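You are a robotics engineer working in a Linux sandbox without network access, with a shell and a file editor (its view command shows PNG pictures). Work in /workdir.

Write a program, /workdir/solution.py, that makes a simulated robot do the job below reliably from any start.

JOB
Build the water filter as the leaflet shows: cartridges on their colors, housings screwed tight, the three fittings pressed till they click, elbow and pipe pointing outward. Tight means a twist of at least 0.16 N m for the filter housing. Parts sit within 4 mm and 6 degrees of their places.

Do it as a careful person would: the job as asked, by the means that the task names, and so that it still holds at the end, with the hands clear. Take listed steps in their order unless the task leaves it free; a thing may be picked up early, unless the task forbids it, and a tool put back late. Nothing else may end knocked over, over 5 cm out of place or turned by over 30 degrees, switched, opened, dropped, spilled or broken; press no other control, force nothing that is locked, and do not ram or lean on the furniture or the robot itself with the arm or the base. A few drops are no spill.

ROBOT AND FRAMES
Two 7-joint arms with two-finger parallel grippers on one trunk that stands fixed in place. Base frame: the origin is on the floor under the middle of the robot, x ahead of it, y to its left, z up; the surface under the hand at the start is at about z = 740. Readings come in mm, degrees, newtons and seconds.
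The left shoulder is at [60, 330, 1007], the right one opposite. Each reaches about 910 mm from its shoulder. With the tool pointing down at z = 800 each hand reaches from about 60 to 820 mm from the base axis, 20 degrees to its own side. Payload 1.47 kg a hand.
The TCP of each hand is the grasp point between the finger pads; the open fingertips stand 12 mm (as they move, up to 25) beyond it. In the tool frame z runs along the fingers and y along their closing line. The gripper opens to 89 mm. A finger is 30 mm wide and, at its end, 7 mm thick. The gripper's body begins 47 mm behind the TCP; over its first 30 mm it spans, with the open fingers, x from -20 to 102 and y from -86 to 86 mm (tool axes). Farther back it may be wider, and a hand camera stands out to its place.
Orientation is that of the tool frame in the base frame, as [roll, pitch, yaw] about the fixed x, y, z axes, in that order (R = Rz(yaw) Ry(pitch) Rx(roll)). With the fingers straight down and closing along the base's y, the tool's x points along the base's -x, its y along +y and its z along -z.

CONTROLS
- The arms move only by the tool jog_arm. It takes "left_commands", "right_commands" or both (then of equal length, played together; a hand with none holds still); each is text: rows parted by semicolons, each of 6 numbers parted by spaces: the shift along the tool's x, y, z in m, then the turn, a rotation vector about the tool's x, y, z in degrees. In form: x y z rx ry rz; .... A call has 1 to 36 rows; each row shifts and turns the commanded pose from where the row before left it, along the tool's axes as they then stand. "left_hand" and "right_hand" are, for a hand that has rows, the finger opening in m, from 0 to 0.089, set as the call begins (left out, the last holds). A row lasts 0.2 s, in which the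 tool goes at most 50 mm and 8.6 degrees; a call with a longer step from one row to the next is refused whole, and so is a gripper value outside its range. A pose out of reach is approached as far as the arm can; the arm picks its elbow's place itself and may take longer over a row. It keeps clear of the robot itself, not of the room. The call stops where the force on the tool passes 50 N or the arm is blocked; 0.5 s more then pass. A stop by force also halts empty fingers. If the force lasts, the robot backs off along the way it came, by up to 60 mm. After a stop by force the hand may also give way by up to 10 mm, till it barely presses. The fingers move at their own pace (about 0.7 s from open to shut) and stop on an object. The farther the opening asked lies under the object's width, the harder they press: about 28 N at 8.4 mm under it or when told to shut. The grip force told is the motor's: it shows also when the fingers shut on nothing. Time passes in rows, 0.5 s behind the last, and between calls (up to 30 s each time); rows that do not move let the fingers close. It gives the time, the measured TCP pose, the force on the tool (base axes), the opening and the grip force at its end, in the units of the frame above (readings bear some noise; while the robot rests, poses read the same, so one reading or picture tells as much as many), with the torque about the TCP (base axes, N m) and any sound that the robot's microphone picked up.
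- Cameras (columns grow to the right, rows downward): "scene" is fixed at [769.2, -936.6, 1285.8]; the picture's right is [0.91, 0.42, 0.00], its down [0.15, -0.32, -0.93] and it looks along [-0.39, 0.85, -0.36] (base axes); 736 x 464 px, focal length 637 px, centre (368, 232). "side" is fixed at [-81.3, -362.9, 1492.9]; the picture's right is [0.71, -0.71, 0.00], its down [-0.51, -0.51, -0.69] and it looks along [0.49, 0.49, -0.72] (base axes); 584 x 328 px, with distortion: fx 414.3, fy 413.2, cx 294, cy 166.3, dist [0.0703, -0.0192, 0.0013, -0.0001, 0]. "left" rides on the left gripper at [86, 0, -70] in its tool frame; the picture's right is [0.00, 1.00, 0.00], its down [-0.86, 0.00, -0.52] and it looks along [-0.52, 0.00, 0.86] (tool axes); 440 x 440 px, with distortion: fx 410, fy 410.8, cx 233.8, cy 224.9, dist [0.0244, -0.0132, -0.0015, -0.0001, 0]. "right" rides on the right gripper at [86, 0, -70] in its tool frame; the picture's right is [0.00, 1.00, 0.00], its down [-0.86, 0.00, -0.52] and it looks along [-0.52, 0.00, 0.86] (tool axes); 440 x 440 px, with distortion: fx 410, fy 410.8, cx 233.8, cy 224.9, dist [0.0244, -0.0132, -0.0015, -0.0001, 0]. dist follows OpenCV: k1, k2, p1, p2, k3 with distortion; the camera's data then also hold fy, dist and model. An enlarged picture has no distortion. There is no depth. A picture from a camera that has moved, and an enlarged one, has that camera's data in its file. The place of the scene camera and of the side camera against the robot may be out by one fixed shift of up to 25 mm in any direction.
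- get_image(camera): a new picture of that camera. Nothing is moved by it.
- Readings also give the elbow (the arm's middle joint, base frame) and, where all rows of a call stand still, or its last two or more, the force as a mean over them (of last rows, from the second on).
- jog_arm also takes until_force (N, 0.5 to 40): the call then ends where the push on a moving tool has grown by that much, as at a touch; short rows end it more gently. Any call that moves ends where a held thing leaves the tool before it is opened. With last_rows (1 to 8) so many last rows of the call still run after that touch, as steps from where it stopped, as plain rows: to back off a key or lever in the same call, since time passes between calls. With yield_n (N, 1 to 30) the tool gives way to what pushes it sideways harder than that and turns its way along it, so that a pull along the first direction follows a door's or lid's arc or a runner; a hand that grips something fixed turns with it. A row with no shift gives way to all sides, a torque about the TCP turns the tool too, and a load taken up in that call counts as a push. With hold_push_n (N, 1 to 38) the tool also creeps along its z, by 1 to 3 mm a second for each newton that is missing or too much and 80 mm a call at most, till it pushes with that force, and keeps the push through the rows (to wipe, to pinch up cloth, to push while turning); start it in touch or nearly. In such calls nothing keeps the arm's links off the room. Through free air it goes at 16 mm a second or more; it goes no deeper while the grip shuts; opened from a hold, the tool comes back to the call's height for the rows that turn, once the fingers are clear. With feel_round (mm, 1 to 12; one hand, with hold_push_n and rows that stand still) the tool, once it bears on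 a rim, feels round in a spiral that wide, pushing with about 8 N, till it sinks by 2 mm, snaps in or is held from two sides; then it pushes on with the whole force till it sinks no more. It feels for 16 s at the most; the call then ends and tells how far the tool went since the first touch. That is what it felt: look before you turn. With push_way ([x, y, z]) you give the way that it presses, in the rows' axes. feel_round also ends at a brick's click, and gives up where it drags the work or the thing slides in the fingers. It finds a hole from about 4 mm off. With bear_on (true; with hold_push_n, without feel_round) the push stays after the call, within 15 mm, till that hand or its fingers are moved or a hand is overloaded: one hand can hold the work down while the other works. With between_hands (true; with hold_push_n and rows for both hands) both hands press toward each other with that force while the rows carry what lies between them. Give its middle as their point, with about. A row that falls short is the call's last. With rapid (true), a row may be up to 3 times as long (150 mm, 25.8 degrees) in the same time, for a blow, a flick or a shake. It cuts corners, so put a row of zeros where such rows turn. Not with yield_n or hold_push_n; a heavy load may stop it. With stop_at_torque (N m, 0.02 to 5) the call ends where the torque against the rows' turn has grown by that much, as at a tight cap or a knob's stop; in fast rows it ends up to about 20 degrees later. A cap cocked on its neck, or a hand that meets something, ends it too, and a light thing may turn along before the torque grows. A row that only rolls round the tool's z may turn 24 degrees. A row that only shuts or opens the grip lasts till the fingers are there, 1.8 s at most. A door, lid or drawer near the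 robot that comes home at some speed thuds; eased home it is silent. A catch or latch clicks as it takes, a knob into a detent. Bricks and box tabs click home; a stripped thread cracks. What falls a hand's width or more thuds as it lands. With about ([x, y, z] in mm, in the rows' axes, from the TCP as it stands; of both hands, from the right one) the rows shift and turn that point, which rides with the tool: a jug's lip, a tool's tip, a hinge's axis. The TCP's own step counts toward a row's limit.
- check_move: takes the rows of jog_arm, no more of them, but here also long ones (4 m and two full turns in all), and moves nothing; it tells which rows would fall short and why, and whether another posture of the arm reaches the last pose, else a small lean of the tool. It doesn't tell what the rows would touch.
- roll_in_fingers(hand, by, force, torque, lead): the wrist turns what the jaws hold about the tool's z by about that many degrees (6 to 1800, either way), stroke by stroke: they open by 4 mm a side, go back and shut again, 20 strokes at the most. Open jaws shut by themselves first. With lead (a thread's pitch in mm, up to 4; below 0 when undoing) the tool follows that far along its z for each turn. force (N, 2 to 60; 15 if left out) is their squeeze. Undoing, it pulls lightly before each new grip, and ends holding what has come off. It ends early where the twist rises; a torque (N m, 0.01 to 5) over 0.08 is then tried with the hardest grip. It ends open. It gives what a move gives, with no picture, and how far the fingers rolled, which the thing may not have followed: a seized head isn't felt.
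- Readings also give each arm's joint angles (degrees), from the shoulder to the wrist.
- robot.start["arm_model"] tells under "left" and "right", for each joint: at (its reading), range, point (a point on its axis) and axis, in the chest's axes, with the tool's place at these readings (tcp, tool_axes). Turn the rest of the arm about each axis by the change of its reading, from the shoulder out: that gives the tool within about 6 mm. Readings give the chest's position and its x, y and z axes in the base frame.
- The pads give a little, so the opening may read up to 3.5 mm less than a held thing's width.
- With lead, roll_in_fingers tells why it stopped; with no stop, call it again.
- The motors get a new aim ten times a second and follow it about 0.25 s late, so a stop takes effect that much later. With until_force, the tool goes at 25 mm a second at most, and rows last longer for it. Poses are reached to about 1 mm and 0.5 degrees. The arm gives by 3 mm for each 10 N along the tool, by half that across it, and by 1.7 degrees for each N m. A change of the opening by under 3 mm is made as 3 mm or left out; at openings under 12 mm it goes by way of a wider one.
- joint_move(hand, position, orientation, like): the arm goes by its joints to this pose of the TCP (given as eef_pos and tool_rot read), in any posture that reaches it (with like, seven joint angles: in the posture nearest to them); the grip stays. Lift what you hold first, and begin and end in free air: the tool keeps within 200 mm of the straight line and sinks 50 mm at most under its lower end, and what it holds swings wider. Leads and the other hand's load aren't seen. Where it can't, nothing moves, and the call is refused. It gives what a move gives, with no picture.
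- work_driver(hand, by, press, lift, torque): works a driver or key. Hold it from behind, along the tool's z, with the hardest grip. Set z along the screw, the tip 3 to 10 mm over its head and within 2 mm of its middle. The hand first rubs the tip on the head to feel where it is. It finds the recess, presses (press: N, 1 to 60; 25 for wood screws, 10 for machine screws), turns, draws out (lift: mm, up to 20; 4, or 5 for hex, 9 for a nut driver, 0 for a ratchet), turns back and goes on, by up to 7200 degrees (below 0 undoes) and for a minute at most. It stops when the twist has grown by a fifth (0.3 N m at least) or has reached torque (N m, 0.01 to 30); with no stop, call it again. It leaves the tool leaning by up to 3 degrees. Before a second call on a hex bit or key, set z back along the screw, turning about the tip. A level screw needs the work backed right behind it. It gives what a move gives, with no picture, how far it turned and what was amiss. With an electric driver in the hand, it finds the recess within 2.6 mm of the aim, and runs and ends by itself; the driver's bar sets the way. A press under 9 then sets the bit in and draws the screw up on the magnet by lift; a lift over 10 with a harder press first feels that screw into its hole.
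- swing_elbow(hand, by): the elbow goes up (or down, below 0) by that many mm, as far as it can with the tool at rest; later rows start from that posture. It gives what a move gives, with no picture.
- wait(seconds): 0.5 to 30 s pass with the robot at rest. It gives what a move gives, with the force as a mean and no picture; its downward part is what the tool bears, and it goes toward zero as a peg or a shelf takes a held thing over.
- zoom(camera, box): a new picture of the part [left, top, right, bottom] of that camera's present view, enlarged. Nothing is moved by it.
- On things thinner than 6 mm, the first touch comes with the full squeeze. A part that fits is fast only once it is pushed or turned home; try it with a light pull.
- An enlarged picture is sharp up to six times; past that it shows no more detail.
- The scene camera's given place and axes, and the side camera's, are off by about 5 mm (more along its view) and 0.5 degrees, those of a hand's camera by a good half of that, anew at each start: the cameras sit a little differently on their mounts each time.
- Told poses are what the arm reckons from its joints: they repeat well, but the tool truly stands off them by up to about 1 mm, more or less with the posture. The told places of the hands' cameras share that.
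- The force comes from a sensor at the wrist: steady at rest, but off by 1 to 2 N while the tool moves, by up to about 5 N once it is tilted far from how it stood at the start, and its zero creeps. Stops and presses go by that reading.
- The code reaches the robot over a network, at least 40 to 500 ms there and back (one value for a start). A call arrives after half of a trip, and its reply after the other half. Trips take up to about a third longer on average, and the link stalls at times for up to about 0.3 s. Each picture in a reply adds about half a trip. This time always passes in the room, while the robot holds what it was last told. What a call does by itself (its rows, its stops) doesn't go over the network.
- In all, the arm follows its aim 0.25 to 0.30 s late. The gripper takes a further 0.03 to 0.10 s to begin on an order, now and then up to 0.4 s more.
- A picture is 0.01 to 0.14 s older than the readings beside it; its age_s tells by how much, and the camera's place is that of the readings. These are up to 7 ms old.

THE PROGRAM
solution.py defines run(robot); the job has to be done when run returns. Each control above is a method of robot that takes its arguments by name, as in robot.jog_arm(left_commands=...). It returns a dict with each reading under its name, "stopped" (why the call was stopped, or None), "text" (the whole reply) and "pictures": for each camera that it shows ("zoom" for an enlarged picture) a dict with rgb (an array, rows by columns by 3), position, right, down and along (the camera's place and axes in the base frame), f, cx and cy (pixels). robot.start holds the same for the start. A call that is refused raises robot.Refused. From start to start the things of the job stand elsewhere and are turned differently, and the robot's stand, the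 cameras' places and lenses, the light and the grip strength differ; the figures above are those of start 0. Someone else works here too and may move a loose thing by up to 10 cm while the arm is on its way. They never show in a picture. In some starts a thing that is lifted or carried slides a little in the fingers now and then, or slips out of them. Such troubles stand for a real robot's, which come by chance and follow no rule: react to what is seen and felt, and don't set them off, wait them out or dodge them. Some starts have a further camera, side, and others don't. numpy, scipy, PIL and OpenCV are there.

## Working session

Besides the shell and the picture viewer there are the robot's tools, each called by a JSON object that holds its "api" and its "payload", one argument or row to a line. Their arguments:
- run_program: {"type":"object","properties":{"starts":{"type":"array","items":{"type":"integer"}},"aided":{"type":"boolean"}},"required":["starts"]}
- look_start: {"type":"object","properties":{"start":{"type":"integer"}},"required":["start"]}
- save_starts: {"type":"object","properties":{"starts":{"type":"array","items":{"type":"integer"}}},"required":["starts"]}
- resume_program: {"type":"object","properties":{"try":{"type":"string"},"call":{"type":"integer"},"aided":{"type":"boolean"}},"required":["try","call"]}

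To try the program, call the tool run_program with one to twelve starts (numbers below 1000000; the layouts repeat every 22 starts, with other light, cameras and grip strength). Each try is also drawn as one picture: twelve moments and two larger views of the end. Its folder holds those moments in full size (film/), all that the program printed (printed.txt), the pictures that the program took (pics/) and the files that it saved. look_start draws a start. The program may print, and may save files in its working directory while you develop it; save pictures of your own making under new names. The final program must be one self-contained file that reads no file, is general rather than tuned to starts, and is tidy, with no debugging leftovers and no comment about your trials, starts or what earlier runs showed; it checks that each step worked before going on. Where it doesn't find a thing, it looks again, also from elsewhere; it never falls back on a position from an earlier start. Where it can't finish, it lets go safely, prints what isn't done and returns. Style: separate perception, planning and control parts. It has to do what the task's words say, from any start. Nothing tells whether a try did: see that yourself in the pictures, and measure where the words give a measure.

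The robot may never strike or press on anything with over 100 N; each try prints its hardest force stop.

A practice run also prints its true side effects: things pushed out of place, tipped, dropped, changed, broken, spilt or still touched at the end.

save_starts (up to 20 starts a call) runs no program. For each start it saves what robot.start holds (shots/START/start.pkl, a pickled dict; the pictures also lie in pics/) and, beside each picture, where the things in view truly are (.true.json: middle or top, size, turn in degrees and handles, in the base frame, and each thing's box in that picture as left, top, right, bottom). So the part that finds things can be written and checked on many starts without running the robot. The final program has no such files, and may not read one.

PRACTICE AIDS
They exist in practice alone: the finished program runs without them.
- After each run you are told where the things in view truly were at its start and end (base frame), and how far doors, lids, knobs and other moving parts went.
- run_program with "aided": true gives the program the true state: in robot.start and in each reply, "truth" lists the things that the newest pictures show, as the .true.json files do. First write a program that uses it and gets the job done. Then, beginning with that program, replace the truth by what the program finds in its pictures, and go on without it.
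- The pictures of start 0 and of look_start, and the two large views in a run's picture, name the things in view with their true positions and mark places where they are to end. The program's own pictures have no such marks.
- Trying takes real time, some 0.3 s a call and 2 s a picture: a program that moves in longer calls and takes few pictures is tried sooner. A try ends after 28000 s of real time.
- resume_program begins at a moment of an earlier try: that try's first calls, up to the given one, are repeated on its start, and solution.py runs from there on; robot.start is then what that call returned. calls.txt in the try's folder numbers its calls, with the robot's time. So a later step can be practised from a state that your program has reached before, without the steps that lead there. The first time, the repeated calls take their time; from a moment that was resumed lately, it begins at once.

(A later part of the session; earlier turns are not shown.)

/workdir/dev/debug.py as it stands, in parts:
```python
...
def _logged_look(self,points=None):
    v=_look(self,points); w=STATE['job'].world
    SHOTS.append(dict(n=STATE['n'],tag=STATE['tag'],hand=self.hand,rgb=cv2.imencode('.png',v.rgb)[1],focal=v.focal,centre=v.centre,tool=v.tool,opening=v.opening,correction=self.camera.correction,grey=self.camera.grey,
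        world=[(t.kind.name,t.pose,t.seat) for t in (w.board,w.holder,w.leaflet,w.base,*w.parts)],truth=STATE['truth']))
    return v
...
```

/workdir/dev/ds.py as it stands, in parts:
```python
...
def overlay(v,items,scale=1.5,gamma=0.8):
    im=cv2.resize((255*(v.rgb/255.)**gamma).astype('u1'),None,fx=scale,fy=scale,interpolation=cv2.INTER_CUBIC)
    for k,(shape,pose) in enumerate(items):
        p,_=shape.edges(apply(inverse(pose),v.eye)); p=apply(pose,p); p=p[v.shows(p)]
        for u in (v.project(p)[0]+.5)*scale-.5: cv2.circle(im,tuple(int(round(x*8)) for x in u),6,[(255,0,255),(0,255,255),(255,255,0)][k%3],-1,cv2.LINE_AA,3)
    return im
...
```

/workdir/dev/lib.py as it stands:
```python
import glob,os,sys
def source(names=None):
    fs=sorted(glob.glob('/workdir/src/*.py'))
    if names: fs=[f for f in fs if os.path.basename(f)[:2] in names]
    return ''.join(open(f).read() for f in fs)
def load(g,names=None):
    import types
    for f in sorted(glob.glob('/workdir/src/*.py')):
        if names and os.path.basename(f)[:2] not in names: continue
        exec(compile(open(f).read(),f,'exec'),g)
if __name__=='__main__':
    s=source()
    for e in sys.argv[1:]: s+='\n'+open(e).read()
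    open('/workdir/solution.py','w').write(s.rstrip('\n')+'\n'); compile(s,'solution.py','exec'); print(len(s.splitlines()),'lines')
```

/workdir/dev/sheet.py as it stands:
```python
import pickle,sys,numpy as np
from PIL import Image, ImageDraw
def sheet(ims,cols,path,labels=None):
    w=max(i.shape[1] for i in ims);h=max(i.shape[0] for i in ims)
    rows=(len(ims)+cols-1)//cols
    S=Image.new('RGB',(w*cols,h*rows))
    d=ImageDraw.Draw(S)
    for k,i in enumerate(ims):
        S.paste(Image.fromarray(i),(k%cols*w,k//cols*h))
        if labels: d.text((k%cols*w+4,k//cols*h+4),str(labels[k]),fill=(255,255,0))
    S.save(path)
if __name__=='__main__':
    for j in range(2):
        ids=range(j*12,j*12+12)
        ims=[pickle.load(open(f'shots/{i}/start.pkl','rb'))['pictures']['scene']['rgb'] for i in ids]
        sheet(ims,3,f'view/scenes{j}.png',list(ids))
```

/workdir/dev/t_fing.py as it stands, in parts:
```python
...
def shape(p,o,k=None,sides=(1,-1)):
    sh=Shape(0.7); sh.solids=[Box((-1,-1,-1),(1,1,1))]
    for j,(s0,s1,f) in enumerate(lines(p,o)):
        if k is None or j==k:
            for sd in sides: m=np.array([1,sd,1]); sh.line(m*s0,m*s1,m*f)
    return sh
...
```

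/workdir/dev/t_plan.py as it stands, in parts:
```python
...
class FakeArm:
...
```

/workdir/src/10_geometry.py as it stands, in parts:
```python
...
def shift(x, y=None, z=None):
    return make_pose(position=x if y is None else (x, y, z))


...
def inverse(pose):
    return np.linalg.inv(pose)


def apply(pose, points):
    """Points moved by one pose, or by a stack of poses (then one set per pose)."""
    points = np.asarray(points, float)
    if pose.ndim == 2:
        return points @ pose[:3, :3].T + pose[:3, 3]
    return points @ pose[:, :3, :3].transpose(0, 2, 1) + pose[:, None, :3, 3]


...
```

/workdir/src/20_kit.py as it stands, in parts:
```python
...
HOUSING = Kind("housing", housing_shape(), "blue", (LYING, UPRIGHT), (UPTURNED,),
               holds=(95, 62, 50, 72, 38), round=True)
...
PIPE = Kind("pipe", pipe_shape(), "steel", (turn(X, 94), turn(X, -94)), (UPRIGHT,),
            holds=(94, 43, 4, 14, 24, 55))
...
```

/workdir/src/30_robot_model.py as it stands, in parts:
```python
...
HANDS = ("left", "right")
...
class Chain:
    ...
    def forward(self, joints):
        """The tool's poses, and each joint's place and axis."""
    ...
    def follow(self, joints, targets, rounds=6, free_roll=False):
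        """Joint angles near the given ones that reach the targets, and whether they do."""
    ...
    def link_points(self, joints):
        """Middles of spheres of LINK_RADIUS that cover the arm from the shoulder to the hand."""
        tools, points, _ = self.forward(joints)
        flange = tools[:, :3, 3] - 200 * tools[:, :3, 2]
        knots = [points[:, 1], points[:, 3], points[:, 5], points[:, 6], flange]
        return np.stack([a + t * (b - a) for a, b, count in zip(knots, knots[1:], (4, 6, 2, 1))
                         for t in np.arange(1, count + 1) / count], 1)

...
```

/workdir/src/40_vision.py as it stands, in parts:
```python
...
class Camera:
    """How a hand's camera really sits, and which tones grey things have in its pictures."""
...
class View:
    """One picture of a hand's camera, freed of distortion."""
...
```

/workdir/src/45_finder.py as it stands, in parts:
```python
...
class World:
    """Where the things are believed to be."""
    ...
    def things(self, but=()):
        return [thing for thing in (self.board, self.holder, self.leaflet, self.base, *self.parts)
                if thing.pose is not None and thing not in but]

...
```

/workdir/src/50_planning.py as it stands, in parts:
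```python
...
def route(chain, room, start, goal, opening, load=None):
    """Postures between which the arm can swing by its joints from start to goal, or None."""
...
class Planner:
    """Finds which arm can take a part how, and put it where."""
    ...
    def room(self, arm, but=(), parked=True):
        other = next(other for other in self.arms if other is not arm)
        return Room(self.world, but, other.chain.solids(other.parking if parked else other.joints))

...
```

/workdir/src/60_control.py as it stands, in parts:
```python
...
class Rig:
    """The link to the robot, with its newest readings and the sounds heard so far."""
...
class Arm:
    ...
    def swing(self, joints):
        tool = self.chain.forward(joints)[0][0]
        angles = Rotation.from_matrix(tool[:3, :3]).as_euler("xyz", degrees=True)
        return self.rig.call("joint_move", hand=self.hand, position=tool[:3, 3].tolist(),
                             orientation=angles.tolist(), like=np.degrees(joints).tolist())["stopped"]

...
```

```bash
cd /workdir && cat > dev/lg.sh <<'EOF'
#!/bin/bash
# usage: lg.sh run_dir from_call to_call
grep '^\[' runs/$1/printed.txt | awk -F'[][|]' -v a=$2 -v b=$3 '$2>=a && $2<=b' | sed -e "s/'stopped': //; s/stopped in row//; s/ (left hand)//; s/ (right hand)//; s/'until_force'/uf/; s/'left_hand'/L/; s/'right_hand'/R/; s/00000000[0-9]*//; s/99999999[0-9]*//; s/  */ /g; s/\[ /[/g" | cut -c1-${4:-230}
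EOF
chmod +x dev/lg.sh; dev/lg.sh 010_start0 167 380 | grep -v "\. jog_ {[LR]: 0.0[1-9]" | grep -v '\. jog_ {} .*o [0-9.]* $' | awk 'NR<=12 || /knob/ {p=1} {print}' | sed -n '1,200p' | grep -v "housing"
```

```text
[168|368] REACH_FOR left tilt45 w55 h89 play7.0 c0.0 at[301.8 -137.5 785.9] z[0.09, -0.7, -0.71] q[61 21 1 129 130 19 -147]
[174|379] . jog_ {uf: 5} [302.4 -137.2 786.1] F [0.4 -0.6 1.1] M [0.18, 0.06, -0.03] o 68.5 
[175|381] . jog_ {L: 0.0} [302.4 -137.2 786.1] F [0.7 -0.7 1.2] M [0.19, 0.06, -0.04] o 57.9 
[176|382] PLACE left tilt45 w55 h89 play7.0 c0.0 at[310.1 -96.7 840.7] z[-0.68, 0.18, -0.71] q[48 44 0 79 23 97 28]
[182|392] . jog_ {uf: 6} [310.3 -97.2 841.2] F [-0.2 -0.3 -0.1] M [0.03, -0.05, -0.04] o 57.9 {" 8: TOUCH"}
[184|395] REACH_FOR left tilt0 w55 h84 play7.0 c0.0 at[304.8 -95.6 835.8] z[-0.0, 0.0, -1.0] q[60 14 0 122 0 44 0]
[190|404] . jog_ {uf: 5} [304.7 -95.4 835.9] F [0.5 -0.6 0.6] M [0.09, 0.07, 0.0] o 69.1 
[191|406] . jog_ {L: 0.0} [304.8 -95.5 836.2] F [0.6 -0.8 0.6] M [0.12, 0.08, 0.0] o 57.0 
[192|407] PLACE left tilt0 w55 h84 play7.0 c0.6 at[427.2 130.3 873.7] z[-0.0, 0.0, -1.0] q[29 -2 0 136 0 46 -17]
[196|411] track base 0.64 [402.2 131.1 774.5] d[1. 0.6 0. ] r[0. 0. 0.1] true[401.0, 130.0, 774.0] tilt0 yaw-90.0
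[198|419] . jog_ {uf: 6} [427.2 130.6 874.5] F [0.2 -1.1 1. ] M [0.19, 0.0, -0.01] o 57.0 {" 32: TOUCH"}
[199|447] . roll {'by': 360, 'force': 30, 'torque': 0.23, 'lead': 3} [427.5 130.2 872.4] F [0.3 -0.4 0.4] M [0.06, 0.03, 0.0] o 71.0 {'fingers rolled': 360.0, 'strokes': 4}
[200|477] . roll {'by': 360, 'force': 30, 'torque': 0.23, 'lead': 3} [427.7 130.1 871.4] F [0.5 -0.6 0.6] M [0.09, 0.05, 0.0] o 71.0 {'fingers rolled': 360.0, 'strokes': 4}
[201|514] . roll {'by': 360, 'force': 30, 'torque': 0.23, 'lead': 3} [428.1 129.8 869.6] F [0.6 -0.4 0.2] M [0.06, 0.08, 0.0] o 71.0 {'the twist at the wrist rose to the torque asked for', 'fingers rolled': 312.0, 'strokes': 5}
[205|519] REACH_FOR left tilt45 w55 h65 play7.0 c0.4 at[384.2 530.5 785.1] z[0.21, 0.68, -0.71] q[-48 4 28 156 -104 37 149]
[212|531] . jog_ {uf: 5} [384. 531.2 784.8] F [0.6 -0.4 0.5] M [-0.01, 0.06, 0.07] o 67.8 
[213|533] . jog_ {L: 0.0} [384.1 531.2 785. ] F [0.8 -0.4 0.4] M [0.0, 0.07, 0.08] o 57.9 
[214|534] PLACE left tilt45 w55 h65 play7.0 c0.0 at[502.3 503.7 816.7] z[0.71, -0.0, -0.71] q[80 -54 -98 151 43 -35 89]
[220|544] . jog_ {uf: 6} [502.4 503.2 816.4] F [0.5 -0.6 1.7] M [0.04, 0.22, 0.05] o 57.6 {" 8: TOUCH"}
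[222|547] REACH_FOR left tilt0 w55 h84 play7.0 c0.0 at[507.3 503.3 835.8] z[-0.0, 0.0, -1.0] q[-21 12 0 125 0 43 9]
[228|557] . jog_ {uf: 5} [507.8 503.9 835.1] F [0.7 -0.3 0.3] M [0.05, 0.09, 0.01] o 68.8 
[229|559] . jog_ {L: 0.0} [507.9 503.9 835.3] F [1. -0.5 0.6] M [0.06, 0.11, 0.0] o 57.3 
[230|560] PLACE left tilt0 w55 h84 play7.0 c0.6 at[427.7 42.9 873.7] z[-0.0, 0.0, -1.0] q[38 6 0 126 0 48 -7]
[234|564] track base 0.67 [402.1 130.5 774.5] d[-0.1 -0.6 0. ] r[-0. 0. 0.1] true[401.0, 130.0, 774.0] tilt0 yaw-90.0
[236|572] . jog_ {uf: 6} [427.8 41.9 873.8] F [0.2 -0.3 0.5] M [0.03, 0.08, 0.01] o 57.3 {" 32: TOUCH"}
[237|602] . roll {'by': 360, 'force': 30, 'torque': 0.23, 'lead': 3} [427.7 42.1 872.3] F [0.8 -0.5 0.6] M [0.07, 0.1, 0.01] o 71.0 {'fingers rolled': 360.0, 'strokes': 4}
[238|630] . roll {'by': 360, 'force': 30, 'torque': 0.23, 'lead': 3} [427.3 42.6 870.4] F [0.6 -0.3 0.5] M [0.05, 0.07, 0.01] o 71.0 {'fingers rolled': 360.0, 'strokes': 4}
[239|668] . roll {'by': 360, 'force': 30, 'torque': 0.23, 'lead': 3} [427.9 42.2 869.1] F [0.5 -0.2 0.5] M [0.03, 0.05, 0.01] o 71.0 {'the twist at the wrist rose to the torque asked for', 'fingers rolled': 331.0, 'strokes': 5}
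[243|672] CARRY knob -> base cost 1.7
[243|672] REACH_FOR left tilt15 w28 h36 play7.0 c0.0 at[273.4 57. 789. ] z[0.15, 0.12, -0.98] q[53 -1 3 153 -22 31 -82]
[248|679] track knob 0.72 [276.7 57.6 764. ] d[1.9 -1.3 -0.8] r[-1.6 -4.9 -8.1] true[276.0, 58.0, 764.0] tilt0 yaw-122.0
[250|684] . jog_ {uf: 5} [273.5 57.1 788.2] F [0.7 -0.4 0.7] M [0.05, 0.1, 0.03] o 42.2 
[251|685] . jog_ {L: 0.0} [273.5 56.9 788.1] F [0.7 0.7 3.2] M [0.02, 0.11, 0.03] o 28.2 
[252|686] PLACE left tilt15 w28 h36 play7.0 c0.0 at[351.4 129.6 820.1] z[0.25, 0.07, -0.97] q[32 -10 6 159 -26 25 -104]
[256|691] held knob 0.84 [354.8 129.9 828.9] in tool d[-0.5 -0.1 0. ] r[0.1 0.3 -0.9] true[354.0, 130.0, 829.0] tilt0 yaw-122.0
[256|691] track base 0.51 [401.9 130.5 774.5] d[-0.2 0. 0. ] r[0. -0. -0.] true[402.0, 130.0, 774.0] tilt0 yaw-90.0
[258|696] . jog_ {uf: 6} [351.7 129.1 821.3] F [0.7 -0.3 1.1] M [0.02, 0.13, 0.03] o 28.2 {" 15: TOUCH"}
[262|701] track knob 0.73 [355.6 130. 796.8] d[0.1 0. -0.6] r[-0.1 0.1 6.5] true[355.0, 130.0, 797.0] tilt0 yaw-122.0
[262|701] PRESS knob
[262|701] REACH_FOR left tilt20 w0 h52 play5.0 c0.0 at[362.3 131.1 837. ] z[0.34, 0.04, -0.94] q[27 -14 9 160 -32 22 72]
[263|702] . jog_ {L: 0.0} [336. 124.1 879.2] F [1. 0. 0.6] M [-0.01, 0.15, 0.02] o 0.0 
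[266|708] track knob 0.72 [354.3 129.9 797. ] d[-1.3 -0.1 0.2] r[0.2 -0.1 4.1] true[355.0, 130.0, 797.0] tilt0 yaw-122.0
[269|713] . jog_ {uf: 5} [361.7 132. 841.2] F [0.5 -0.3 0.8] M [0.03, 0.08, 0.03] o 0.0 
[276|722] . jog_ {} [361.8 131.1 835.9] F [-11.7 15.6 41.8] M [0.4, 0.7, -0.1] o 0.0 {'heard': 'snap'}
[278|724] . jog_ {L: 0.0} [362.4 131.4 837.1] F [0.7 -0.1 0.8] M [0.0, 0.11, 0.03] o 0.0 
[281|727] track knob 0.71 [354.5 130.2 796.6] d[0.2 0.3 -0.3] r[-0. 0. -3.9] true[355.0, 130.0, 796.0] tilt0 yaw-122.0
[281|727] CARRY elbow -> stand cost 4.1
[281|727] REACH_FOR left tilt52 w47 h30 play7.0 c1.8 at[486.9 351.1 781.5] z[-0.61, -0.1, -0.79] q[-4 37 0 97 3 83 3]
[286|737] track elbow 0.70 [475.1 348.8 761.4] d[0.9 -0.7 -0. ] r[-0. 0. 0.7] true[476.0, 349.0, 762.0] tilt90 yaw100.0
[288|741] . jog_ {uf: 5} [487.6 350.3 780.7] F [-0.1 0.1 0.3] M [-0.01, -0.06, 0.03] o 61.1 
[289|743] . jog_ {L: 0.0} [488.1 350.6 780.8] F [-0.2 0.1 0.6] M [-0.02, -0.05, 0.04] o 46.7 
[290|744] PLACE left tilt52 w47 h30 play7.0 c1.3 at[512.9 387. 781.8] z[0.43, -0.66, -0.62] q[-22 22 -5 133 78 55 -148]
[294|751] held elbow 0.79 [523.5 370.6 789.2] in tool d[-0.1 -0.2 -0. ] r[-0.2 2.1 1.6] true[523.0, 371.0, 789.0] tilt1 yaw44.0
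[296|754] . jog_ {uf: 6} [513.4 386.5 783.8] F [0.2 0.3 1.9] M [0.14, 0.07, -0.01] o 46.7 {" 8: TOUCH"}
[298|758] CARRY elbow -> base cost 3.0
[298|758] REACH_FOR left tilt15 w47 h33 play7.0 c0.0 at[526.1 368.5 785.5] z[-0.18, 0.18, -0.97] q[-1 23 0 118 -14 50 -37]
[302|764] track elbow 0.73 [522.5 370.7 769. ] d[-1.3 -0. -0.1] r[0.2 -0.2 2.1] true[523.0, 371.0, 769.0] tilt0 yaw45.0
[304|769] . jog_ {uf: 5} [525.1 369.3 784.8] F [0.5 0. 0.6] M [-0.02, 0.03, 0.03] o 60.5 
[305|770] . jog_ {L: 0.0} [525.4 368.5 785.1] F [0.2 0.1 0.6] M [-0.03, -0.01, 0.02] o 46.7 
[306|772] PLACE left tilt15 w47 h33 play7.0 c1.7 at[352. 257.2 817.4] z[0.26, -0.0, -0.97] q[12 -24 4 174 -9 16 -157]
[310|778] held elbow 0.79 [356. 256.5 834.5] in tool d[-0.1 -0.1 -0.1] r[0. -0.1 -1.1] true[356.0, 257.0, 835.0] tilt0 yaw-91.0
[310|778] track base 0.58 [401.8 130.2 774.5] d[-0.1 -0.2 0. ] r[0. -0. 0.2] true[402.0, 130.0, 774.0] tilt0 yaw-90.0
[312|783] . jog_ {uf: 6} [352. 256.7 818.4] F [0.7 -0.2 1.3] M [0.03, 0.09, 0.03] o 46.7 {" 16: TOUCH"}
[316|787] track elbow 0.69 [356.1 256.9 801.9] d[0.3 0.3 -0.5] r[0.3 -0.1 -0.5] true[355.0, 257.0, 802.0] tilt0 yaw-92.0
[316|787] PRESS elbow
[316|787] REACH_FOR right tilt0 w0 h58 play5.0 c0.7 at[355.9 245.3 843.1] z[0.01, 0.0, -1.0] q[63 42 0 78 0 60 -101]
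[318|792] . jog_ {R: 0.0} [290.7 -439.8 1122. ] F [0.5 0.2 -0.4] M [-0.04, 0.08, 0.0] o 0.0 
[322|798] track elbow 0.64 [356.3 257.5 801.7] d[0.1 0.6 -0.1] r[0.3 -0.1 1.1] true[355.0, 257.0, 802.0] tilt0 yaw-92.0
[325|803] . jog_ {uf: 5} [356.3 245. 845.6] F [0.6 0.1 -0.3] M [-0.02, 0.09, -0.01] o 0.0 
[329|808] . jog_ {} [357. 246. 843.2] F [-1.7 -5.2 13.1] M [-0.17, 0.19, 0.01] o 0.0 {'heard': 'snap'}
[331|810] . jog_ {R: 0.0} [356.7 245.4 843.1] F [1. -0.7 3.5] M [-0.08, 0.1, 0.01] o 0.0 
[334|813] track elbow 0.63 [356. 257.4 801.3] d[-0.3 -0.1 -0.4] r[-0.1 -0.1 0.3] true[355.0, 257.0, 801.0] tilt0 yaw-92.0
[334|813] CARRY pipe -> base cost 5.6
[334|813] REACH_FOR right tilt90 w10 h59 play3.5 c2.0 at[617.2 12.5 777.2] z[-0.04, -0.06, -1.0] q[32 52 0 71 -2 61 -25]
[339|821] track pipe 0.66 [600.8 29. 761.7] d[1.5 -0.5 1.8] r[1.4 16.3 2. ] true[599.0, 30.0, 760.0] tilt101 yaw149.0
[339|821] SETBACK the pipe lies otherwise than planned for
[341|824] FIND pipe
[348|831] detect pipe 0.54 (array([600.8, 26.9, 759.9]), [0.0, 1.0, -0.07])
[348|831] CARRY pipe -> base cost 4.1
[348|831] REACH_FOR right tilt90 w10 h59 play7.0 c2.0 at[619.4 10.7 777.2] z[-0.03, -0.06, -1.0] q[32 52 0 70 -2 61 -27]
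[352|839] track pipe 0.66 [601.2 28.9 761.8] d[0.4 2. 2. ] r[1.7 18.4 -0.5] true[599.0, 30.0, 760.0] tilt101 yaw149.0
[352|839] SETBACK the pipe lies otherwise than planned for
[354|842] FIND pipe
[361|849] detect pipe 0.54 (array([600.6, 27.3, 759.9]), [0.0, 1.0, -0.07])
[361|849] CARRY pipe -> base cost 4.1
[361|849] REACH_FOR right tilt90 w10 h59 play7.0 c2.0 at[619.4 11.4 777.2] z[-0.03, -0.06, -1.0] q[32 52 0 70 -2 61 -28]
[365|857] track pipe 0.66 [601.2 28.7 761.9] d[0.6 1.4 2. ] r[1.3 18.4 -1.1] true[599.0, 30.0, 760.0] tilt101 yaw149.0
[365|857] SETBACK the pipe lies otherwise than planned for
[367|860] FIND pipe
[374|866] detect pipe 0.54 (array([600.7, 27.2, 759.9]), [0.0, 1.0, -0.07])
[374|866] CARRY pipe -> base cost 4.1
[374|866] REACH_FOR right tilt90 w10 h59 play7.0 c2.0 at[619.4 11.1 777.2] z[-0.03, -0.06, -1.0] q[32 52 0 70 -2 61 -28]
[378|875] track pipe 0.65 [601.2 28.6 761.9] d[0.5 1.4 2. ] r[1.5 18.4 -1.1] true[599.0, 30.0, 760.0] tilt101 yaw149.0
[378|875] SETBACK the pipe lies otherwise than planned for
[380|878] FIND pipe
```

```bash
cd /workdir && for s in 1 7; do echo == $s; dev/lg.sh 010_start$s 0 560 | grep -E "CARRY|SETBACK|roll|heard|PRESS|detect" | cut -c1-200 | head -70; done
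```

```text
== 1
[26|42] detect board 0.55 (array([430.9, 67.8, 754. ]), [-0.0, -0.0, 1.0])
[26|42] detect leaflet 0.64 (array([773.7, 44.7, 872.6]), [-0.0, 0.0, 1.0])
[26|42] detect base 0.80 (array([376.3, 70.1, 774.5]), [0.0, 0.0, 1.0])
[26|42] detect housing 0.73 (array([374.2, 458.7, 780.4]), [1.0, -0.0, 0.0])
[26|42] detect housing 0.73 (array([549.7, -291.4, 780.4]), [1.0, 0.0, -0.0])
[26|42] detect housing 0.71 (array([390.9, 322.6, 780.4]), [1.0, 0.0, -0.0])
[26|42] detect riser 0.68 (array([466.9, -138.9, 786. ]), [0.0, -0.0, 1.0])
[26|42] detect riser 0.68 (array([537.1, -140.3, 786. ]), [0.0, 0.0, 1.0])
[26|42] detect riser 0.62 (array([397.2, -137.4, 786. ]), [-0.0, 0.0, 1.0])
[26|42] detect knob 0.76 (array([536.8, -59.8, 764. ]), [-0.0, -0.0, 1.0])
[26|42] detect elbow 0.73 (array([561.1, 259.5, 761.4]), [-0.24, -0.97, -0.04])
[26|42] detect orange cartridge 0.68 (array([584.2, 434.7, 792. ]), [-0.0, 0.0, 1.0])
[26|42] detect black cartridge 0.72 (array([548.3, 173.7, 792. ]), [0.0, 0.0, 1.0])
[26|42] detect white cartridge 0.65 (array([589.6, 375.5, 792. ]), [0.0, -0.0, 1.0])
[26|42] detect pipe 0.54 (array([485.7, -209.6, 761. ]), [0.0, 1.0, -0.07])
[26|42] CARRY riser -> base cost 0.5
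[44|105] CARRY riser -> base cost 0.4
[60|134] CARRY riser -> base cost 0.5
[76|164] CARRY white cartridge -> base cost 0.3
[94|200] CARRY black cartridge -> base cost 0.2
[111|232] CARRY orange cartridge -> base cost 0.3
[128|265] CARRY housing -> stand cost 0.8
[146|298] CARRY housing -> base cost 0.9
[161|357] . roll {'by': 360, 'force': 30, 'torque': 0.23, 'lead': 3} [310.2 5.7 872.6] F [0.4 -0.1 0.1] M [0.02, 0.06, 0.0] o 71.9 {'fingers rolled': 360.0, 'strokes': 4}
[162|386] . roll {'by': 360, 'force': 30, 'torque': 0.23, 'lead': 3} [310.8 5.9 871.2] F [0.2 -0.1 0.3] M [0.0, 0.03, 0.0] o 71.9 {'fingers rolled': 360.0, 'strokes': 4}
[163|423] . roll {'by': 360, 'force': 30, 'torque': 0.23, 'lead': 3} [310.3 5.9 869.7] F [0.1 -0.6 0.7] M [0.09, 0.01, 0.01] o 71.9 {'the twist at the wrist rose to the torque asked for', 'fingers rol
[167|428] CARRY housing -> stand cost 4.0
[176|446] SETBACK joint_move was refused: it found no way there; nothing moved
[185|459] detect housing 0.39 (array([375.1, 494. , 779.1]), [1.0, -0.04, -0.08])
[185|459] CARRY housing -> lie cost 1.6
[189|472] SETBACK the housing isn't where it was (0.21)
[198|485] detect housing 0.37 (array([374. , 492.8, 779.3]), [1.0, 0.0, -0.07])
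[198|485] CARRY housing -> lie cost 1.4
[202|496] SETBACK the housing isn't where it was (0.20)
[211|510] detect housing 0.34 (array([374.9, 494.4, 780.4]), [1.0, -0.0, -0.0])
[237|554] detect housing 0.41 (array([372.4, 460.6, 807. ]), [-0.0, 0.0, -1.0])
[237|554] CARRY housing -> lie cost 2.2
[241|588] SETBACK the housing isn't where it was (0.09)
[250|602] detect housing 0.39 (array([374.5, 496.6, 778.2]), [0.99, -0.03, -0.12])
[250|602] CARRY housing -> lie cost 1.8
[254|613] SETBACK the housing lies otherwise than planned for
[263|627] detect housing 0.34 (array([374.5, 494.4, 780.4]), [1.0, -0.0, 0.0])
[289|668] detect housing 0.43 (array([372.3, 460.5, 807. ]), [-0.0, 0.0, -1.0])
[289|668] CARRY housing -> lie cost 2.2
[293|703] SETBACK the housing isn't where it was (0.09)
[302|716] detect housing 0.41 (array([374.8, 496.6, 778. ]), [0.99, -0.08, -0.13])
[302|716] CARRY housing -> lie cost 1.9
[306|726] SETBACK the housing lies otherwise than planned for
[315|740] detect housing 0.38 (array([374.2, 492.8, 779.3]), [1.0, 0.0, -0.07])
[315|740] CARRY housing -> lie cost 1.4
[319|752] SETBACK the housing isn't where it was (0.18)
[328|765] detect housing 0.41 (array([373.7, 493.8, 778.7]), [0.99, -0.04, -0.16])
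[328|765] CARRY housing -> lie cost 2.1
[343|794] CARRY housing -> stand cost 1.3
[347|800] SETBACK the housing isn't where it was (0.22)
[356|813] detect housing 0.69 (array([526. , 390.8, 780.4]), [1.0, 0.0, 0.0])
[356|813] CARRY housing -> stand cost 0.7
[373|847] CARRY housing -> base cost 0.9
[389|897] . roll {'by': 360, 'force': 30, 'torque': 0.23, 'lead': 3} [394.8 159.9 872.3] F [-0.1 -0.4 1. ] M [0.06, -0.01, 0.0] o 71.9 {'fingers rolled': 360.0, 'strokes': 3}
[390|927] . roll {'by': 360, 'force': 30, 'torque': 0.23, 'lead': 3} [395. 159.7 871.5] F [-0.2 -0.5 0.5] M [0.07, -0.03, 0.0] o 71.9 {'fingers rolled': 360.0, 'strokes': 4}
[391|964] . roll {'by': 360, 'force': 30, 'torque': 0.23, 'lead': 3} [394.8 159.7 870.2] F [-0.2 -0.6 1. ] M [0.09, -0.03, 0.0] o 71.9 {'the twist at the wrist rose to the torque asked for', 'fingers 
[395|969] CARRY knob -> base cost 0.9
[414|1004] PRESS knob
[426|1024] . jog_ {} [416.7 47.6 832.4] F [-7.5 6.4 24.2] M [0.26, 0.23, 0.01] o 0.0 {'heard': 'snap'}
[431|1030] CARRY elbow -> stand cost 3.4
[449|1066] CARRY elbow -> base cost 1.9
[472|1106] PRESS elbow
[484|1125] . jog_ {} [361.3 -54.2 842.4] F [-5.9 6.7 23.8] M [0.3, 0.3, -0.02] o 0.0 {'heard': 'snap'}
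[489|1131] CARRY pipe -> base cost 4.8
[499|1150] SETBACK joint_move was refused: it found no way there; nothing moved
== 7
[26|41] detect board 0.56 (array([479.6, 59.5, 754. ]), [0.0, -0.0, 1.0])
[26|41] detect leaflet 0.69 (array([829.4, 13.1, 872.6]), [0.0, 0.0, 1.0])
[26|41] detect base 0.78 (array([449.3, 58.5, 774.5]), [0.0, 0.0, 1.0])
[26|41] detect housing 0.68 (array([613.6, 190.3, 780.4]), [1.0, -0.0, 0.0])
[26|41] detect housing 0.65 (array([313. , 133.8, 779.6]), [1.0, 0.0, 0.0])
[26|41] detect housing 0.64 (array([618.5, -16. , 779.7]), [1.0, -0.0, -0.0])
[26|41] detect riser 0.63 (array([519.3, -146.4, 786. ]), [-0.0, -0.0, 1.0])
[26|41] detect riser 0.62 (array([449.6, -146.5, 786. ]), [0.0, 0.0, 1.0])
[26|41] detect riser 0.61 (array([589.8, -146.4, 786. ]), [0.0, 0.0, 1.0])
[26|41] detect knob 0.68 (array([592. , -296.3, 764. ]), [0.0, -0.0, 1.0])
[26|41] detect elbow 0.68 (array([415.6, 390.9, 761.4]), [-0.21, -0.98, -0.0])
[26|41] detect orange cartridge 0.77 (array([583.6, 89.9, 792. ]), [0.0, 0.0, 1.0])
[26|41] detect black cartridge 0.56 (array([355.1, 244. , 792. ]), [-0.0, -0.0, 1.0])
[26|41] detect white cartridge 0.63 (array([615.1, 441.4, 792. ]), [0.0, -0.0, 1.0])
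[26|41] detect pipe 0.54 (array([336.9, -265.7, 765.3]), [0.05, 0.99, 0.08])
[26|41] CARRY riser -> base cost 0.5
[49|110] CARRY riser -> base cost 0.4
[66|138] CARRY riser -> base cost 1.2
[85|171] CARRY white cartridge -> base cost 1.1
[104|206] CARRY black cartridge -> base cost 0.2
[121|236] CARRY orange cartridge -> base cost 0.2
[139|266] CARRY housing -> stand cost 1.9
[157|299] CARRY housing -> base cost 1.0
[173|359] . roll {'by': 360, 'force': 30, 'torque': 0.23, 'lead': 3} [473.4 146.9 872.5] F [0.1 0.4 0. ] M [-0.05, 0.02, 0.0] o 71.6 {'fingers rolled': 360.0, 'strokes': 4}
[174|391] . roll {'by': 360, 'force': 30, 'torque': 0.23, 'lead': 3} [474.8 146.4 871.7] F [0. 0.5 0.1] M [-0.07, 0.01, 0.0] o 71.2 {'fingers rolled': 360.0, 'strokes': 4}
[175|429] . roll {'by': 360, 'force': 30, 'torque': 0.23, 'lead': 3} [474.8 146.3 871.2] F [0.1 0.3 0. ] M [-0.03, 0.03, 0.0] o 71.2 {'the twist at the wrist rose to the torque asked for', 'fingers ro
[179|433] CARRY housing -> lie cost 1.3
[195|465] CARRY housing -> stand cost 5.1
[203|478] SETBACK joint_move was refused: it found no way there; nothing moved
[212|489] detect housing 0.64 (array([532.8, 310.1, 780.4]), [1.0, 0.0, -0.0])
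[212|489] CARRY housing -> stand cost 4.7
[221|506] SETBACK joint_move was refused: it found no way there; nothing moved
[230|517] detect housing 0.63 (array([536.6, 307.6, 780.4]), [1.0, 0.0, -0.0])
[230|517] CARRY housing -> stand cost 5.0
[239|533] SETBACK joint_move was refused: it found no way there; nothing moved
[248|544] detect housing 0.63 (array([532.6, 309.3, 780.4]), [1.0, 0.0, -0.0])
[248|544] CARRY housing -> stand cost 4.9
[257|560] SETBACK joint_move was refused: it found no way there; nothing moved
[266|572] detect housing 0.64 (array([545.9, 301.9, 780.4]), [1.0, -0.0, -0.0])
[266|572] CARRY housing -> stand cost 5.2
[275|590] SETBACK joint_move was refused: it found no way there; nothing moved
[284|602] detect housing 0.63 (array([535.9, 308.8, 780.4]), [1.0, 0.0, -0.0])
[284|602] CARRY housing -> stand cost 3.7
[302|637] CARRY housing -> base cost 0.8
[318|693] . roll {'by': 360, 'force': 30, 'torque': 0.23, 'lead': 3} [474. -28. 871.3] F [0.3 0.2 0.4] M [-0.02, 0.06, 0.0] o 71.6 {'fingers rolled': 360.0, 'strokes': 3}
[319|722] . roll {'by': 360, 'force': 30, 'torque': 0.23, 'lead': 3} [473.6 -28.5 870.6] F [0.3 0.3 0.3] M [-0.05, 0.06, 0.01] o 71.6 {'fingers rolled': 360.0, 'strokes': 3}
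[320|759] . roll {'by': 360, 'force': 30, 'torque': 0.23, 'lead': 3} [474.4 -29. 870.2] F [0.1 0.4 0. ] M [-0.05, 0.03, -0.01] o 72.1 {'the twist at the wrist rose to the torque asked for', 'fingers r
[324|763] CARRY knob -> base cost 1.8
[343|795] PRESS knob
[354|813] . jog_ {} [402.6 60.6 832.7] F [-5.2 -6.4 18.3] M [-0.21, 0.3, 0.02] o 0.0 {'heard': 'snap'}
[359|818] CARRY elbow -> stand cost 7.3
[377|855] CARRY elbow -> base cost 1.9
[394|884] PRESS elbow
[411|914] . jog_ {} [402.7 175.5 842.7] F [-11.7 -17.7 38.6] M [-0.54, 0.38, 0.0] o 0.0 {'heard': 'snap'}
[416|920] CARRY pipe -> holder cost 3.1
[421|931] SETBACK the pipe lies otherwise than planned for
[430|943] detect pipe 0.60 (array([336.3, -264.3, 761. ]), [0.0, 1.0, -0.07])
[430|943] CARRY pipe -> holder cost 3.6
[442|968] SETBACK the holder isn't where it was (0.00)
[451|983] detect pipe 0.19 (array([451.4, -225.9, 817. ]), [0.0, 0.0, 1.0])
[477|1022] detect pipe 0.38 (array([289.5, -109.6, 806.5]), [0.01, -0.12, 0.99])
[477|1022] CARRY pipe -> base cost 0.2
[481|1040] SETBACK the pipe isn't where it was (0.25)
[490|1051] detect pipe 0.00 None
[516|1093] detect pipe 0.40 (array([289.3, -106.8, 806.9]), [0.05, -0.11, 0.99])
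[516|1093] CARRY pipe -> base cost 0.2
[520|1112] SETBACK the pipe isn't where it was (0.32)
[529|1124] detect pipe 0.00 None
[555|1166] detect pipe 0.39 (array([289.5, -107.1, 807.5]), [0.05, -0.11, 0.99])
[555|1166] CARRY pipe -> base cost 0.2
```

```bash
cd /workdir && cat >> dev/ds.py <<'EOF'
def load_shots(run):
    out=[]
    for d in pickle.load(open(f'/workdir/runs/{run}/shots.pkl','rb')):
        cam=Camera(); cam.correction=d['correction']; cam.grey=d['grey']
        v=View(dict(rgb=cv2.imdecode(d['rgb'],1),f=d['focal'],cx=d['centre'][0]+.5,cy=d['centre'][1]+.5),cam,d['tool'],d['opening'])
        v.n,v.tag,v.hand,v.truth,v.state=d['n'],d['tag'],d['hand'],d['truth'],d['world']; out.append(v)
    for h in HANDS:
        last=[v for v in out if v.hand==h][-1].camera
        for v in out:
            if v.hand==h and not v.camera.correction[:3,3].any(): v.camera=last
    return out
def shot(vs,n): return min(vs,key=lambda v:abs(v.n-n))
def world_of(v):
    w=World()
    for t,(name,pose,seat) in zip((w.board,w.holder,w.leaflet,w.base,*w.parts),v.state): t.pose,t.seat=pose,seat
    return w
def show(ims,name='a',cols=3):
    h=max(i.shape[0] for i in ims); w=max(i.shape[1] for i in ims); ims=[np.pad(i,((0,h-i.shape[0]),(0,w-i.shape[1]),(0,0))) for i in ims]
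    ims+= [0*ims[0]]*(-len(ims)%cols) if len(ims)>cols else []
    rows=[np.hstack(ims[k:k+cols]) for k in range(0,len(ims),cols)]
    cv2.imwrite(f'/workdir/view/{name}.png',np.vstack(rows)[...,::-1])
def labelled(v,items=None,scale=1.0,text=''):
    w=world_of(v); im=overlay(v,[(t.kind.shape,t.pose) for t in w.things()] if items is None else items,scale)
    cv2.putText(im,f'{v.n} {v.tag} {text}',(4,14),0,.45,(255,255,255),1,cv2.LINE_AA); return im
EOF
for s in 1 7; do dev/lg.sh 010_start$s 0 560 | grep -B8 "refused" | grep -E "REACH|PLACE|refused"; done | cut -c1-170; grep -A3 -B3 "^49[6-9] " runs/010_start1/calls.txt | head -12
cat > dev/t.py <<'EOF'
exec(open('/workdir/dev/ds.py').read())
a=load_shots('010_start1'); b=load_shots('010_start7')
show([labelled(shot(a,182)),labelled(shot(a,185),[]),labelled(shot(a,189)),labelled(shot(b,442)),labelled(shot(b,448),[]),labelled(shot(b,481))])
EOF
python3 dev/t.py
```

```text
[167|428] REACH_FOR left tilt90 w55 h88 play7.0 c0.0 at[383.5 490.4 788.2] z[0.0, 0.0, -1.0] q[-26 0 0 151 0 28 47]
[175|446] PLACE left tilt90 w55 h88 play7.0 c2.3 at[530.7 394.6 840. ] z[0.87, -0.5, -0.0] q[-8 30 -26 145 121 97 -167]
[176|446] SETBACK joint_move was refused: it found no way there; nothing moved
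[489|1131] REACH_FOR right tilt70 w22 h28 play7.0 c2.4 at[466.4 -248.4 782.8] z[-0.35, -0.2, -0.91] q[14 23 0 117 -7 63 -11]
[498|1150] PLACE right tilt70 w22 h28 play7.0 c1.4 at[480.7 133. 811.6] z[-0.49, 0.8, -0.34] q[24 52 5 86 70 76 -136]
[499|1150] SETBACK joint_move was refused: it found no way there; nothing moved
[508|1164] REACH_FOR right tilt70 w22 h28 play7.0 c1.8 at[461.9 -249.8 782.8] z[-0.34, -0.22, -0.91] q[15 23 0 119 -8 62 -12]
[516|1182] PLACE right tilt70 w22 h28 play7.0 c1.0 at[480.7 133. 811.6] z[-0.49, 0.8, -0.34] q[24 52 5 86 70 76 -136]
[517|1182] SETBACK joint_move was refused: it found no way there; nothing moved
[526|1195] REACH_FOR right tilt70 w22 h28 play7.0 c1.8 at[458.9 -252.1 782.8] z[-0.34, -0.22, -0.91] q[15 22 0 120 -9 61 -13]
[534|1212] PLACE right tilt70 w22 h28 play7.0 c1.0 at[480.7 133. 811.6] z[-0.49, 0.8, -0.34] q[24 52 5 86 70 76 -136]
[535|1212] SETBACK joint_move was refused: it found no way there; nothing moved
[195|465] REACH_FOR left tilt70 w55 h84 play7.0 c2.3 at[514.4 283.7 787.4] z[0.17, 0.3, -0.94] q[12 14 -1 135 -40 30 105]
[202|478] PLACE left tilt70 w55 h84 play7.0 c1.7 at[532.9 303.3 836.5] z[-0.47, 0.81, -0.34] q[23 55 0 72 -38 112 -31]
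[203|478] SETBACK joint_move was refused: it found no way there; nothing moved
[212|489] REACH_FOR left tilt70 w55 h84 play7.0 c2.0 at[518.1 284.5 787.6] z[0.17, 0.3, -0.94] q[12 14 -2 135 -39 30 104]
[220|506] PLACE left tilt70 w55 h84 play7.0 c1.7 at[532.9 303.3 836.5] z[-0.47, 0.81, -0.34] q[23 55 0 72 -38 112 -31]
[221|506] SETBACK joint_move was refused: it found no way there; nothing moved
[230|517] REACH_FOR left tilt70 w55 h84 play7.0 c2.2 at[522.1 281.9 787.7] z[0.17, 0.3, -0.94] q[13 15 -2 133 -38 31 104]
[238|533] PLACE left tilt70 w55 h84 play7.0 c1.7 at[532.9 303.3 836.5] z[-0.47, 0.81, -0.34] q[23 55 0 72 -38 112 -31]
[239|533] SETBACK joint_move was refused: it found no way there; nothing moved
[248|544] REACH_FOR left tilt70 w55 h84 play7.0 c2.1 at[518. 283.7 787.7] z[0.17, 0.3, -0.94] q[12 14 -2 134 -39 30 104]
[256|560] PLACE left tilt70 w55 h84 play7.0 c1.7 at[532.9 303.3 836.5] z[-0.47, 0.81, -0.34] q[23 55 0 72 -38 112 -31]
[257|560] SETBACK joint_move was refused: it found no way there; nothing moved
[266|572] REACH_FOR left tilt70 w55 h84 play7.0 c2.5 at[531.1 276.5 787.7] z[0.17, 0.3, -0.94] q[14 16 -2 132 -37 31 103]
[274|590] PLACE left tilt70 w55 h84 play7.0 c1.7 at[532.9 303.3 836.5] z[-0.47, 0.81, -0.34] q[23 55 0 72 -38 112 -31]
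[275|590] SETBACK joint_move was refused: it found no way there; nothing moved
493 1142.1 s get_image
494 1143.6 s jog_arm
495 1147.5 s jog_arm
496 1148.8 s jog_arm
497 1150.5 s jog_arm
498 1152.2 s jog_arm
499 1154.5 s jog_arm
500 1156.7 s joint_move
501 1158.2 s jog_arm
502 1159.6 s wait
```

View /workdir/view/a.png

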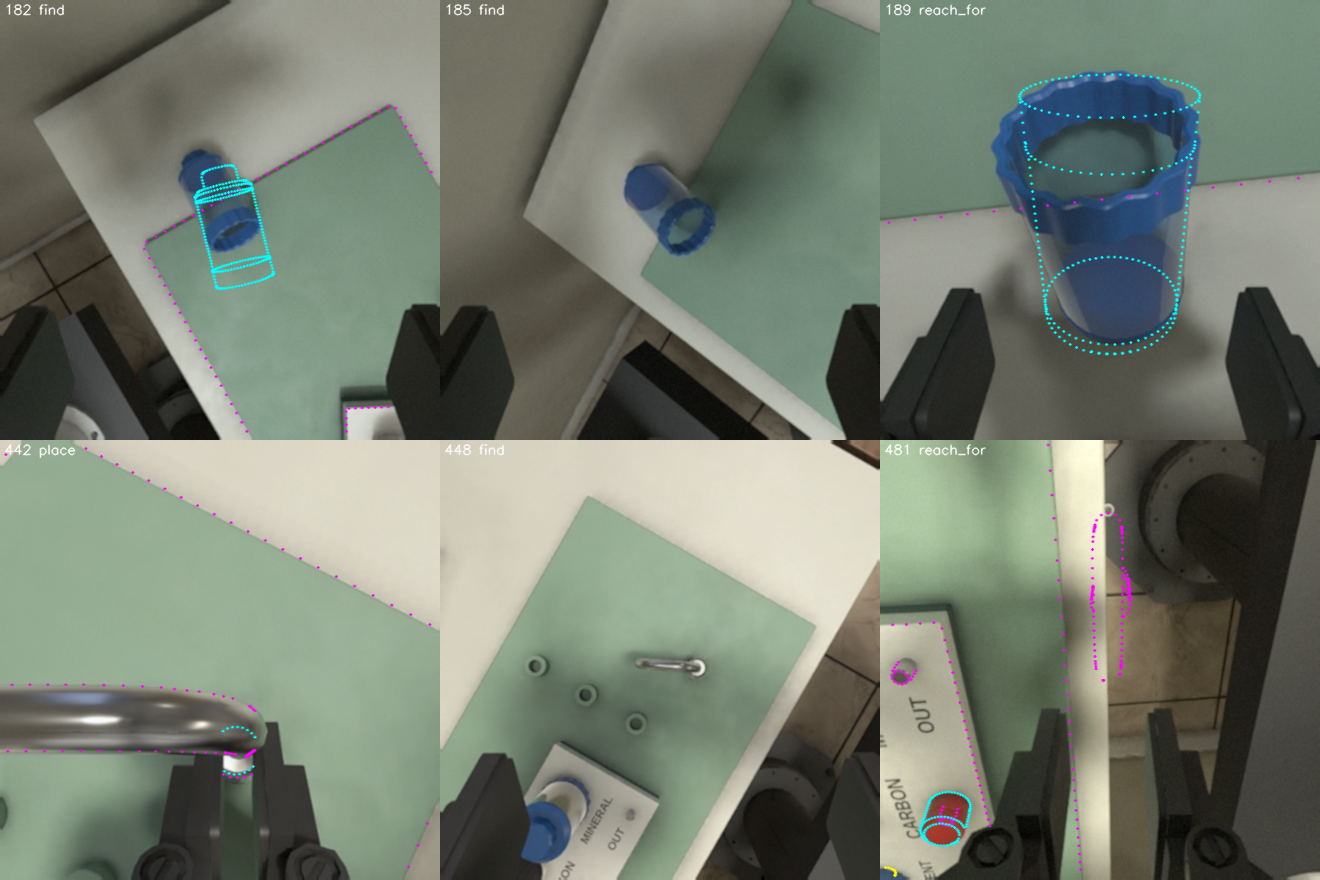

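```bash
cd /workdir && cat > dev/t.py <<'EOF'
src=open('/workdir/dev/t_plan.py').read().split("if __name__")[0]; exec(src)
arms=[FakeArm(h,st) for h in HANDS]
for run,n,hand,kind,q0,q1,up in (('010_start7',199,0,HOUSING,[12,14,-1,135,-40,30,105],[23,55,0,72,-38,112,-31],20),('010_start1',171,0,HOUSING,[-26,0,0,151,0,28,47],[-8,30,-26,145,121,97,-167],20),('010_start1',494,1,PIPE,[14,23,0,117,-7,63,-11],[24,52,5,86,70,76,-136],33),('010_start0',391,1,PIPE,[33,57,-1,60,-4,70,-27],[81,40,4,117,-73,100,158],33)):
    v=shot(load_shots(run),n); w=world_of(v); arm=arms[hand]; ch=arm.chain; P=Planner(w,arms)
    T0=ch.forward(np.radians(q0))[0][0]; T1=ch.forward(np.radians(q1))[0][0]
    th=min([p for p in w.parts if p.kind is kind],key=lambda p:np.linalg.norm(p.middle-T0[:3,3]))
    a=ch.follow(np.radians(q0),(shift(0,0,45)@T0)[None])[0][0]; b=ch.follow(np.radians(q1),(shift(0,0,up)@T1)[None])[0][0]
    r=route(ch,P.room(arm,(th,)),a,b,55,apply(inverse(T0),th.points)); print(run,n)
    for x,y in itertools.pairwise([a,*r]):
        js=np.linspace(x,y,11); T=ch.forward(js)[0]; p=T[:,:3,3]; f=p-150*T[:,:3,2]
        print('  ',np.degrees(x).round(),np.degrees(y).round()); print('     z',p[:,2].round(),'bulge',np.linalg.norm(p-np.linspace(p[0],p[-1],11),axis=1).max().round(),'flange z',f[:,2].round(),'link low',ch.link_points(js)[...,2].min(1).round())
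EOF
python3 dev/t.py
```

```text
010_start7 199
   [ 11.   7.   1. 135. -34.  36.  99.] [ 23.  50.  -0.  72. -39. 116. -34.]
     z [832. 831. 832. 835. 839. 845. 853. 862. 872. 883. 894.] bulge 37.0 flange z [972. 969. 965. 962. 959. 957. 954. 952. 950. 949. 948.] link low [972. 969. 965. 962. 959. 956. 954. 952. 950. 949. 948.]
   [ 23.  50.  -0.  72. -39. 116. -34.] [ 23.  53.  -0.  72. -38. 113. -32.]
     z [894. 891. 887. 884. 880. 877. 873. 870. 866. 863. 859.] bulge 0.0 flange z [948. 944. 941. 937. 934. 930. 927. 923. 920. 916. 913.] link low [948. 944. 941. 937. 934. 930. 927. 923. 920. 916. 913.]
010_start1 171
   [-26.  -8.   0. 149.  -0.  37.  47.] [  -4.    9.  -30.  150.  116.   84. -158.]
     z [838. 823. 815. 813. 819. 830. 846. 865. 886. 908. 931.] bulge 123.0 flange z [987. 971. 956. 944. 935. 928. 925. 924. 925. 927. 931.] link low [987. 971. 956. 944. 935. 928. 925. 924. 925. 927. 931.]
   [  -4.    9.  -30.  150.  116.   84. -158.] [  -7.   25.  -27.  146.  120.   95. -165.]
     z [931. 924. 917. 910. 904. 897. 890. 882. 875. 868. 861.] bulge 2.0 flange z [931. 925. 918. 911. 904. 897. 890. 883. 876. 869. 861.] link low [931. 925. 918. 911. 904. 897. 890. 883. 876. 869. 861.]
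010_start1 494
   [ 14.  18.   0. 116.  -7.  69. -12.] [  23.   36.    5.   89.   69.   81. -123.]
     z [833. 832. 835. 840. 848. 859. 874. 892. 913. 936. 962.] bulge 40.0 flange z [ 970.  970.  971.  972.  975.  978.  983.  989.  996. 1004. 1013.] link low [ 970.  970.  971.  972.  975.  978.  983.  989.  996. 1004. 1013.]
   [  23.   36.    5.   89.   69.   81. -123.] [  24.   48.    5.   88.   70.   77. -134.]
     z [962. 951. 939. 927. 915. 903. 891. 879. 867. 855. 842.] bulge 3.0 flange z [1013. 1001.  989.  977.  965.  953.  941.  929.  917.  905.  893.] link low [1013. 1001.  989.  977.  965.  953.  941.  929.  917.  905.  893.]
010_start0 391
   [ 33.  54.  -1.  58.  -4.  75. -27.] [ 33.  55.  -1.  36.  -4.  96. -29.]
     z [828. 840. 852. 864. 876. 888. 900. 912. 924. 936. 948.] bulge 6.0 flange z [ 976.  988. 1000. 1012. 1024. 1036. 1048. 1060. 1072. 1084. 1096.] link low [ 976.  988. 1000. 1012. 1024. 1036. 1039. 1039. 1038. 1038. 1038.]
   [ 33.  55.  -1.  36.  -4.  96. -29.] [ 81.  10.   5. 122. -76. 107. 133.]
     z [ 948.  945.  947.  954.  964.  977.  993. 1011. 1030. 1049. 1067.] bulge 38.0 flange z [1096. 1089. 1084. 1079. 1076. 1073. 1072. 1070. 1069. 1068. 1066.] link low [1038. 1043. 1048. 1053. 1058. 1062. 1066. 1069. 1069. 1068. 1066.]
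   [ 81.  10.   5. 122. -76. 107. 133.] [ 81.  35.   4. 119. -73. 101. 155.]
     z [1067. 1048. 1029. 1010.  991.  972.  953.  934.  915.  896.  877.] bulge 11.0 flange z [1066. 1047. 1029. 1010.  991.  972.  952.  933.  914.  895.  876.] link low [1066. 1047. 1028. 1009.  990.  971.  952.  933.  914.  895.  876.]
```

```bash
cd /workdir && cat > dev/x_jm.py <<'EOF'
np.set_printoptions(precision=1, suppress=True, linewidth=200)
def run(robot):
    rig=Rig(robot); L,R=rig.arms
    def go(arm,q,tag):
        t=rig.reading['time_s']; q0=arm.joints
        try: arm.swing(q); print(tag,'ok dt',round(rig.reading['time_s']-t,1),'maxdq',np.degrees(np.abs(q-q0).max()).round(),'err',np.degrees(arm.joints-q)); return True
        except Setback as e: print(tag,'REFUSED'); return False
    def up(arm,q,h): q=np.radians(q); return arm.chain.follow(q,(shift(0,0,h)@arm.chain.forward(q)[0][0])[None],rounds=15)[0][0]
    for arm in (L,R): go(arm,arm.parking,'park')
    for arm,a,b in ((L,[11,7,1,135,-34,36,99],[23,50,0,72,-39,116,-34]),(L,[-26,-8,0,149,0,37,47],[-4,9,-30,150,116,84,-158]),(R,[14,18,0,116,-7,69,-12],[23,36,5,89,69,81,-123]),(R,[33,55,-1,36,-4,96,-29],[81,10,5,122,-76,107,133])):
        h=120*(a[0]!=33); a,b=up(arm,a,h),up(arm,b,h); print('case',np.degrees(a),np.degrees(b))
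        go(arm,(a+arm.joints)/2 if False else a,'to a')
        if not go(arm,b,'a->b'):
            for f in (.8,.6,.4,.2):
                if go(arm,a+f*(b-a),f'frac {f}'): break
            go(arm,b,'rest')
        go(arm,a,'back'); go(arm,arm.parking,'park')
EOF
python3 dev/lib.py dev/x_jm.py
```

```text
2022 lines
```

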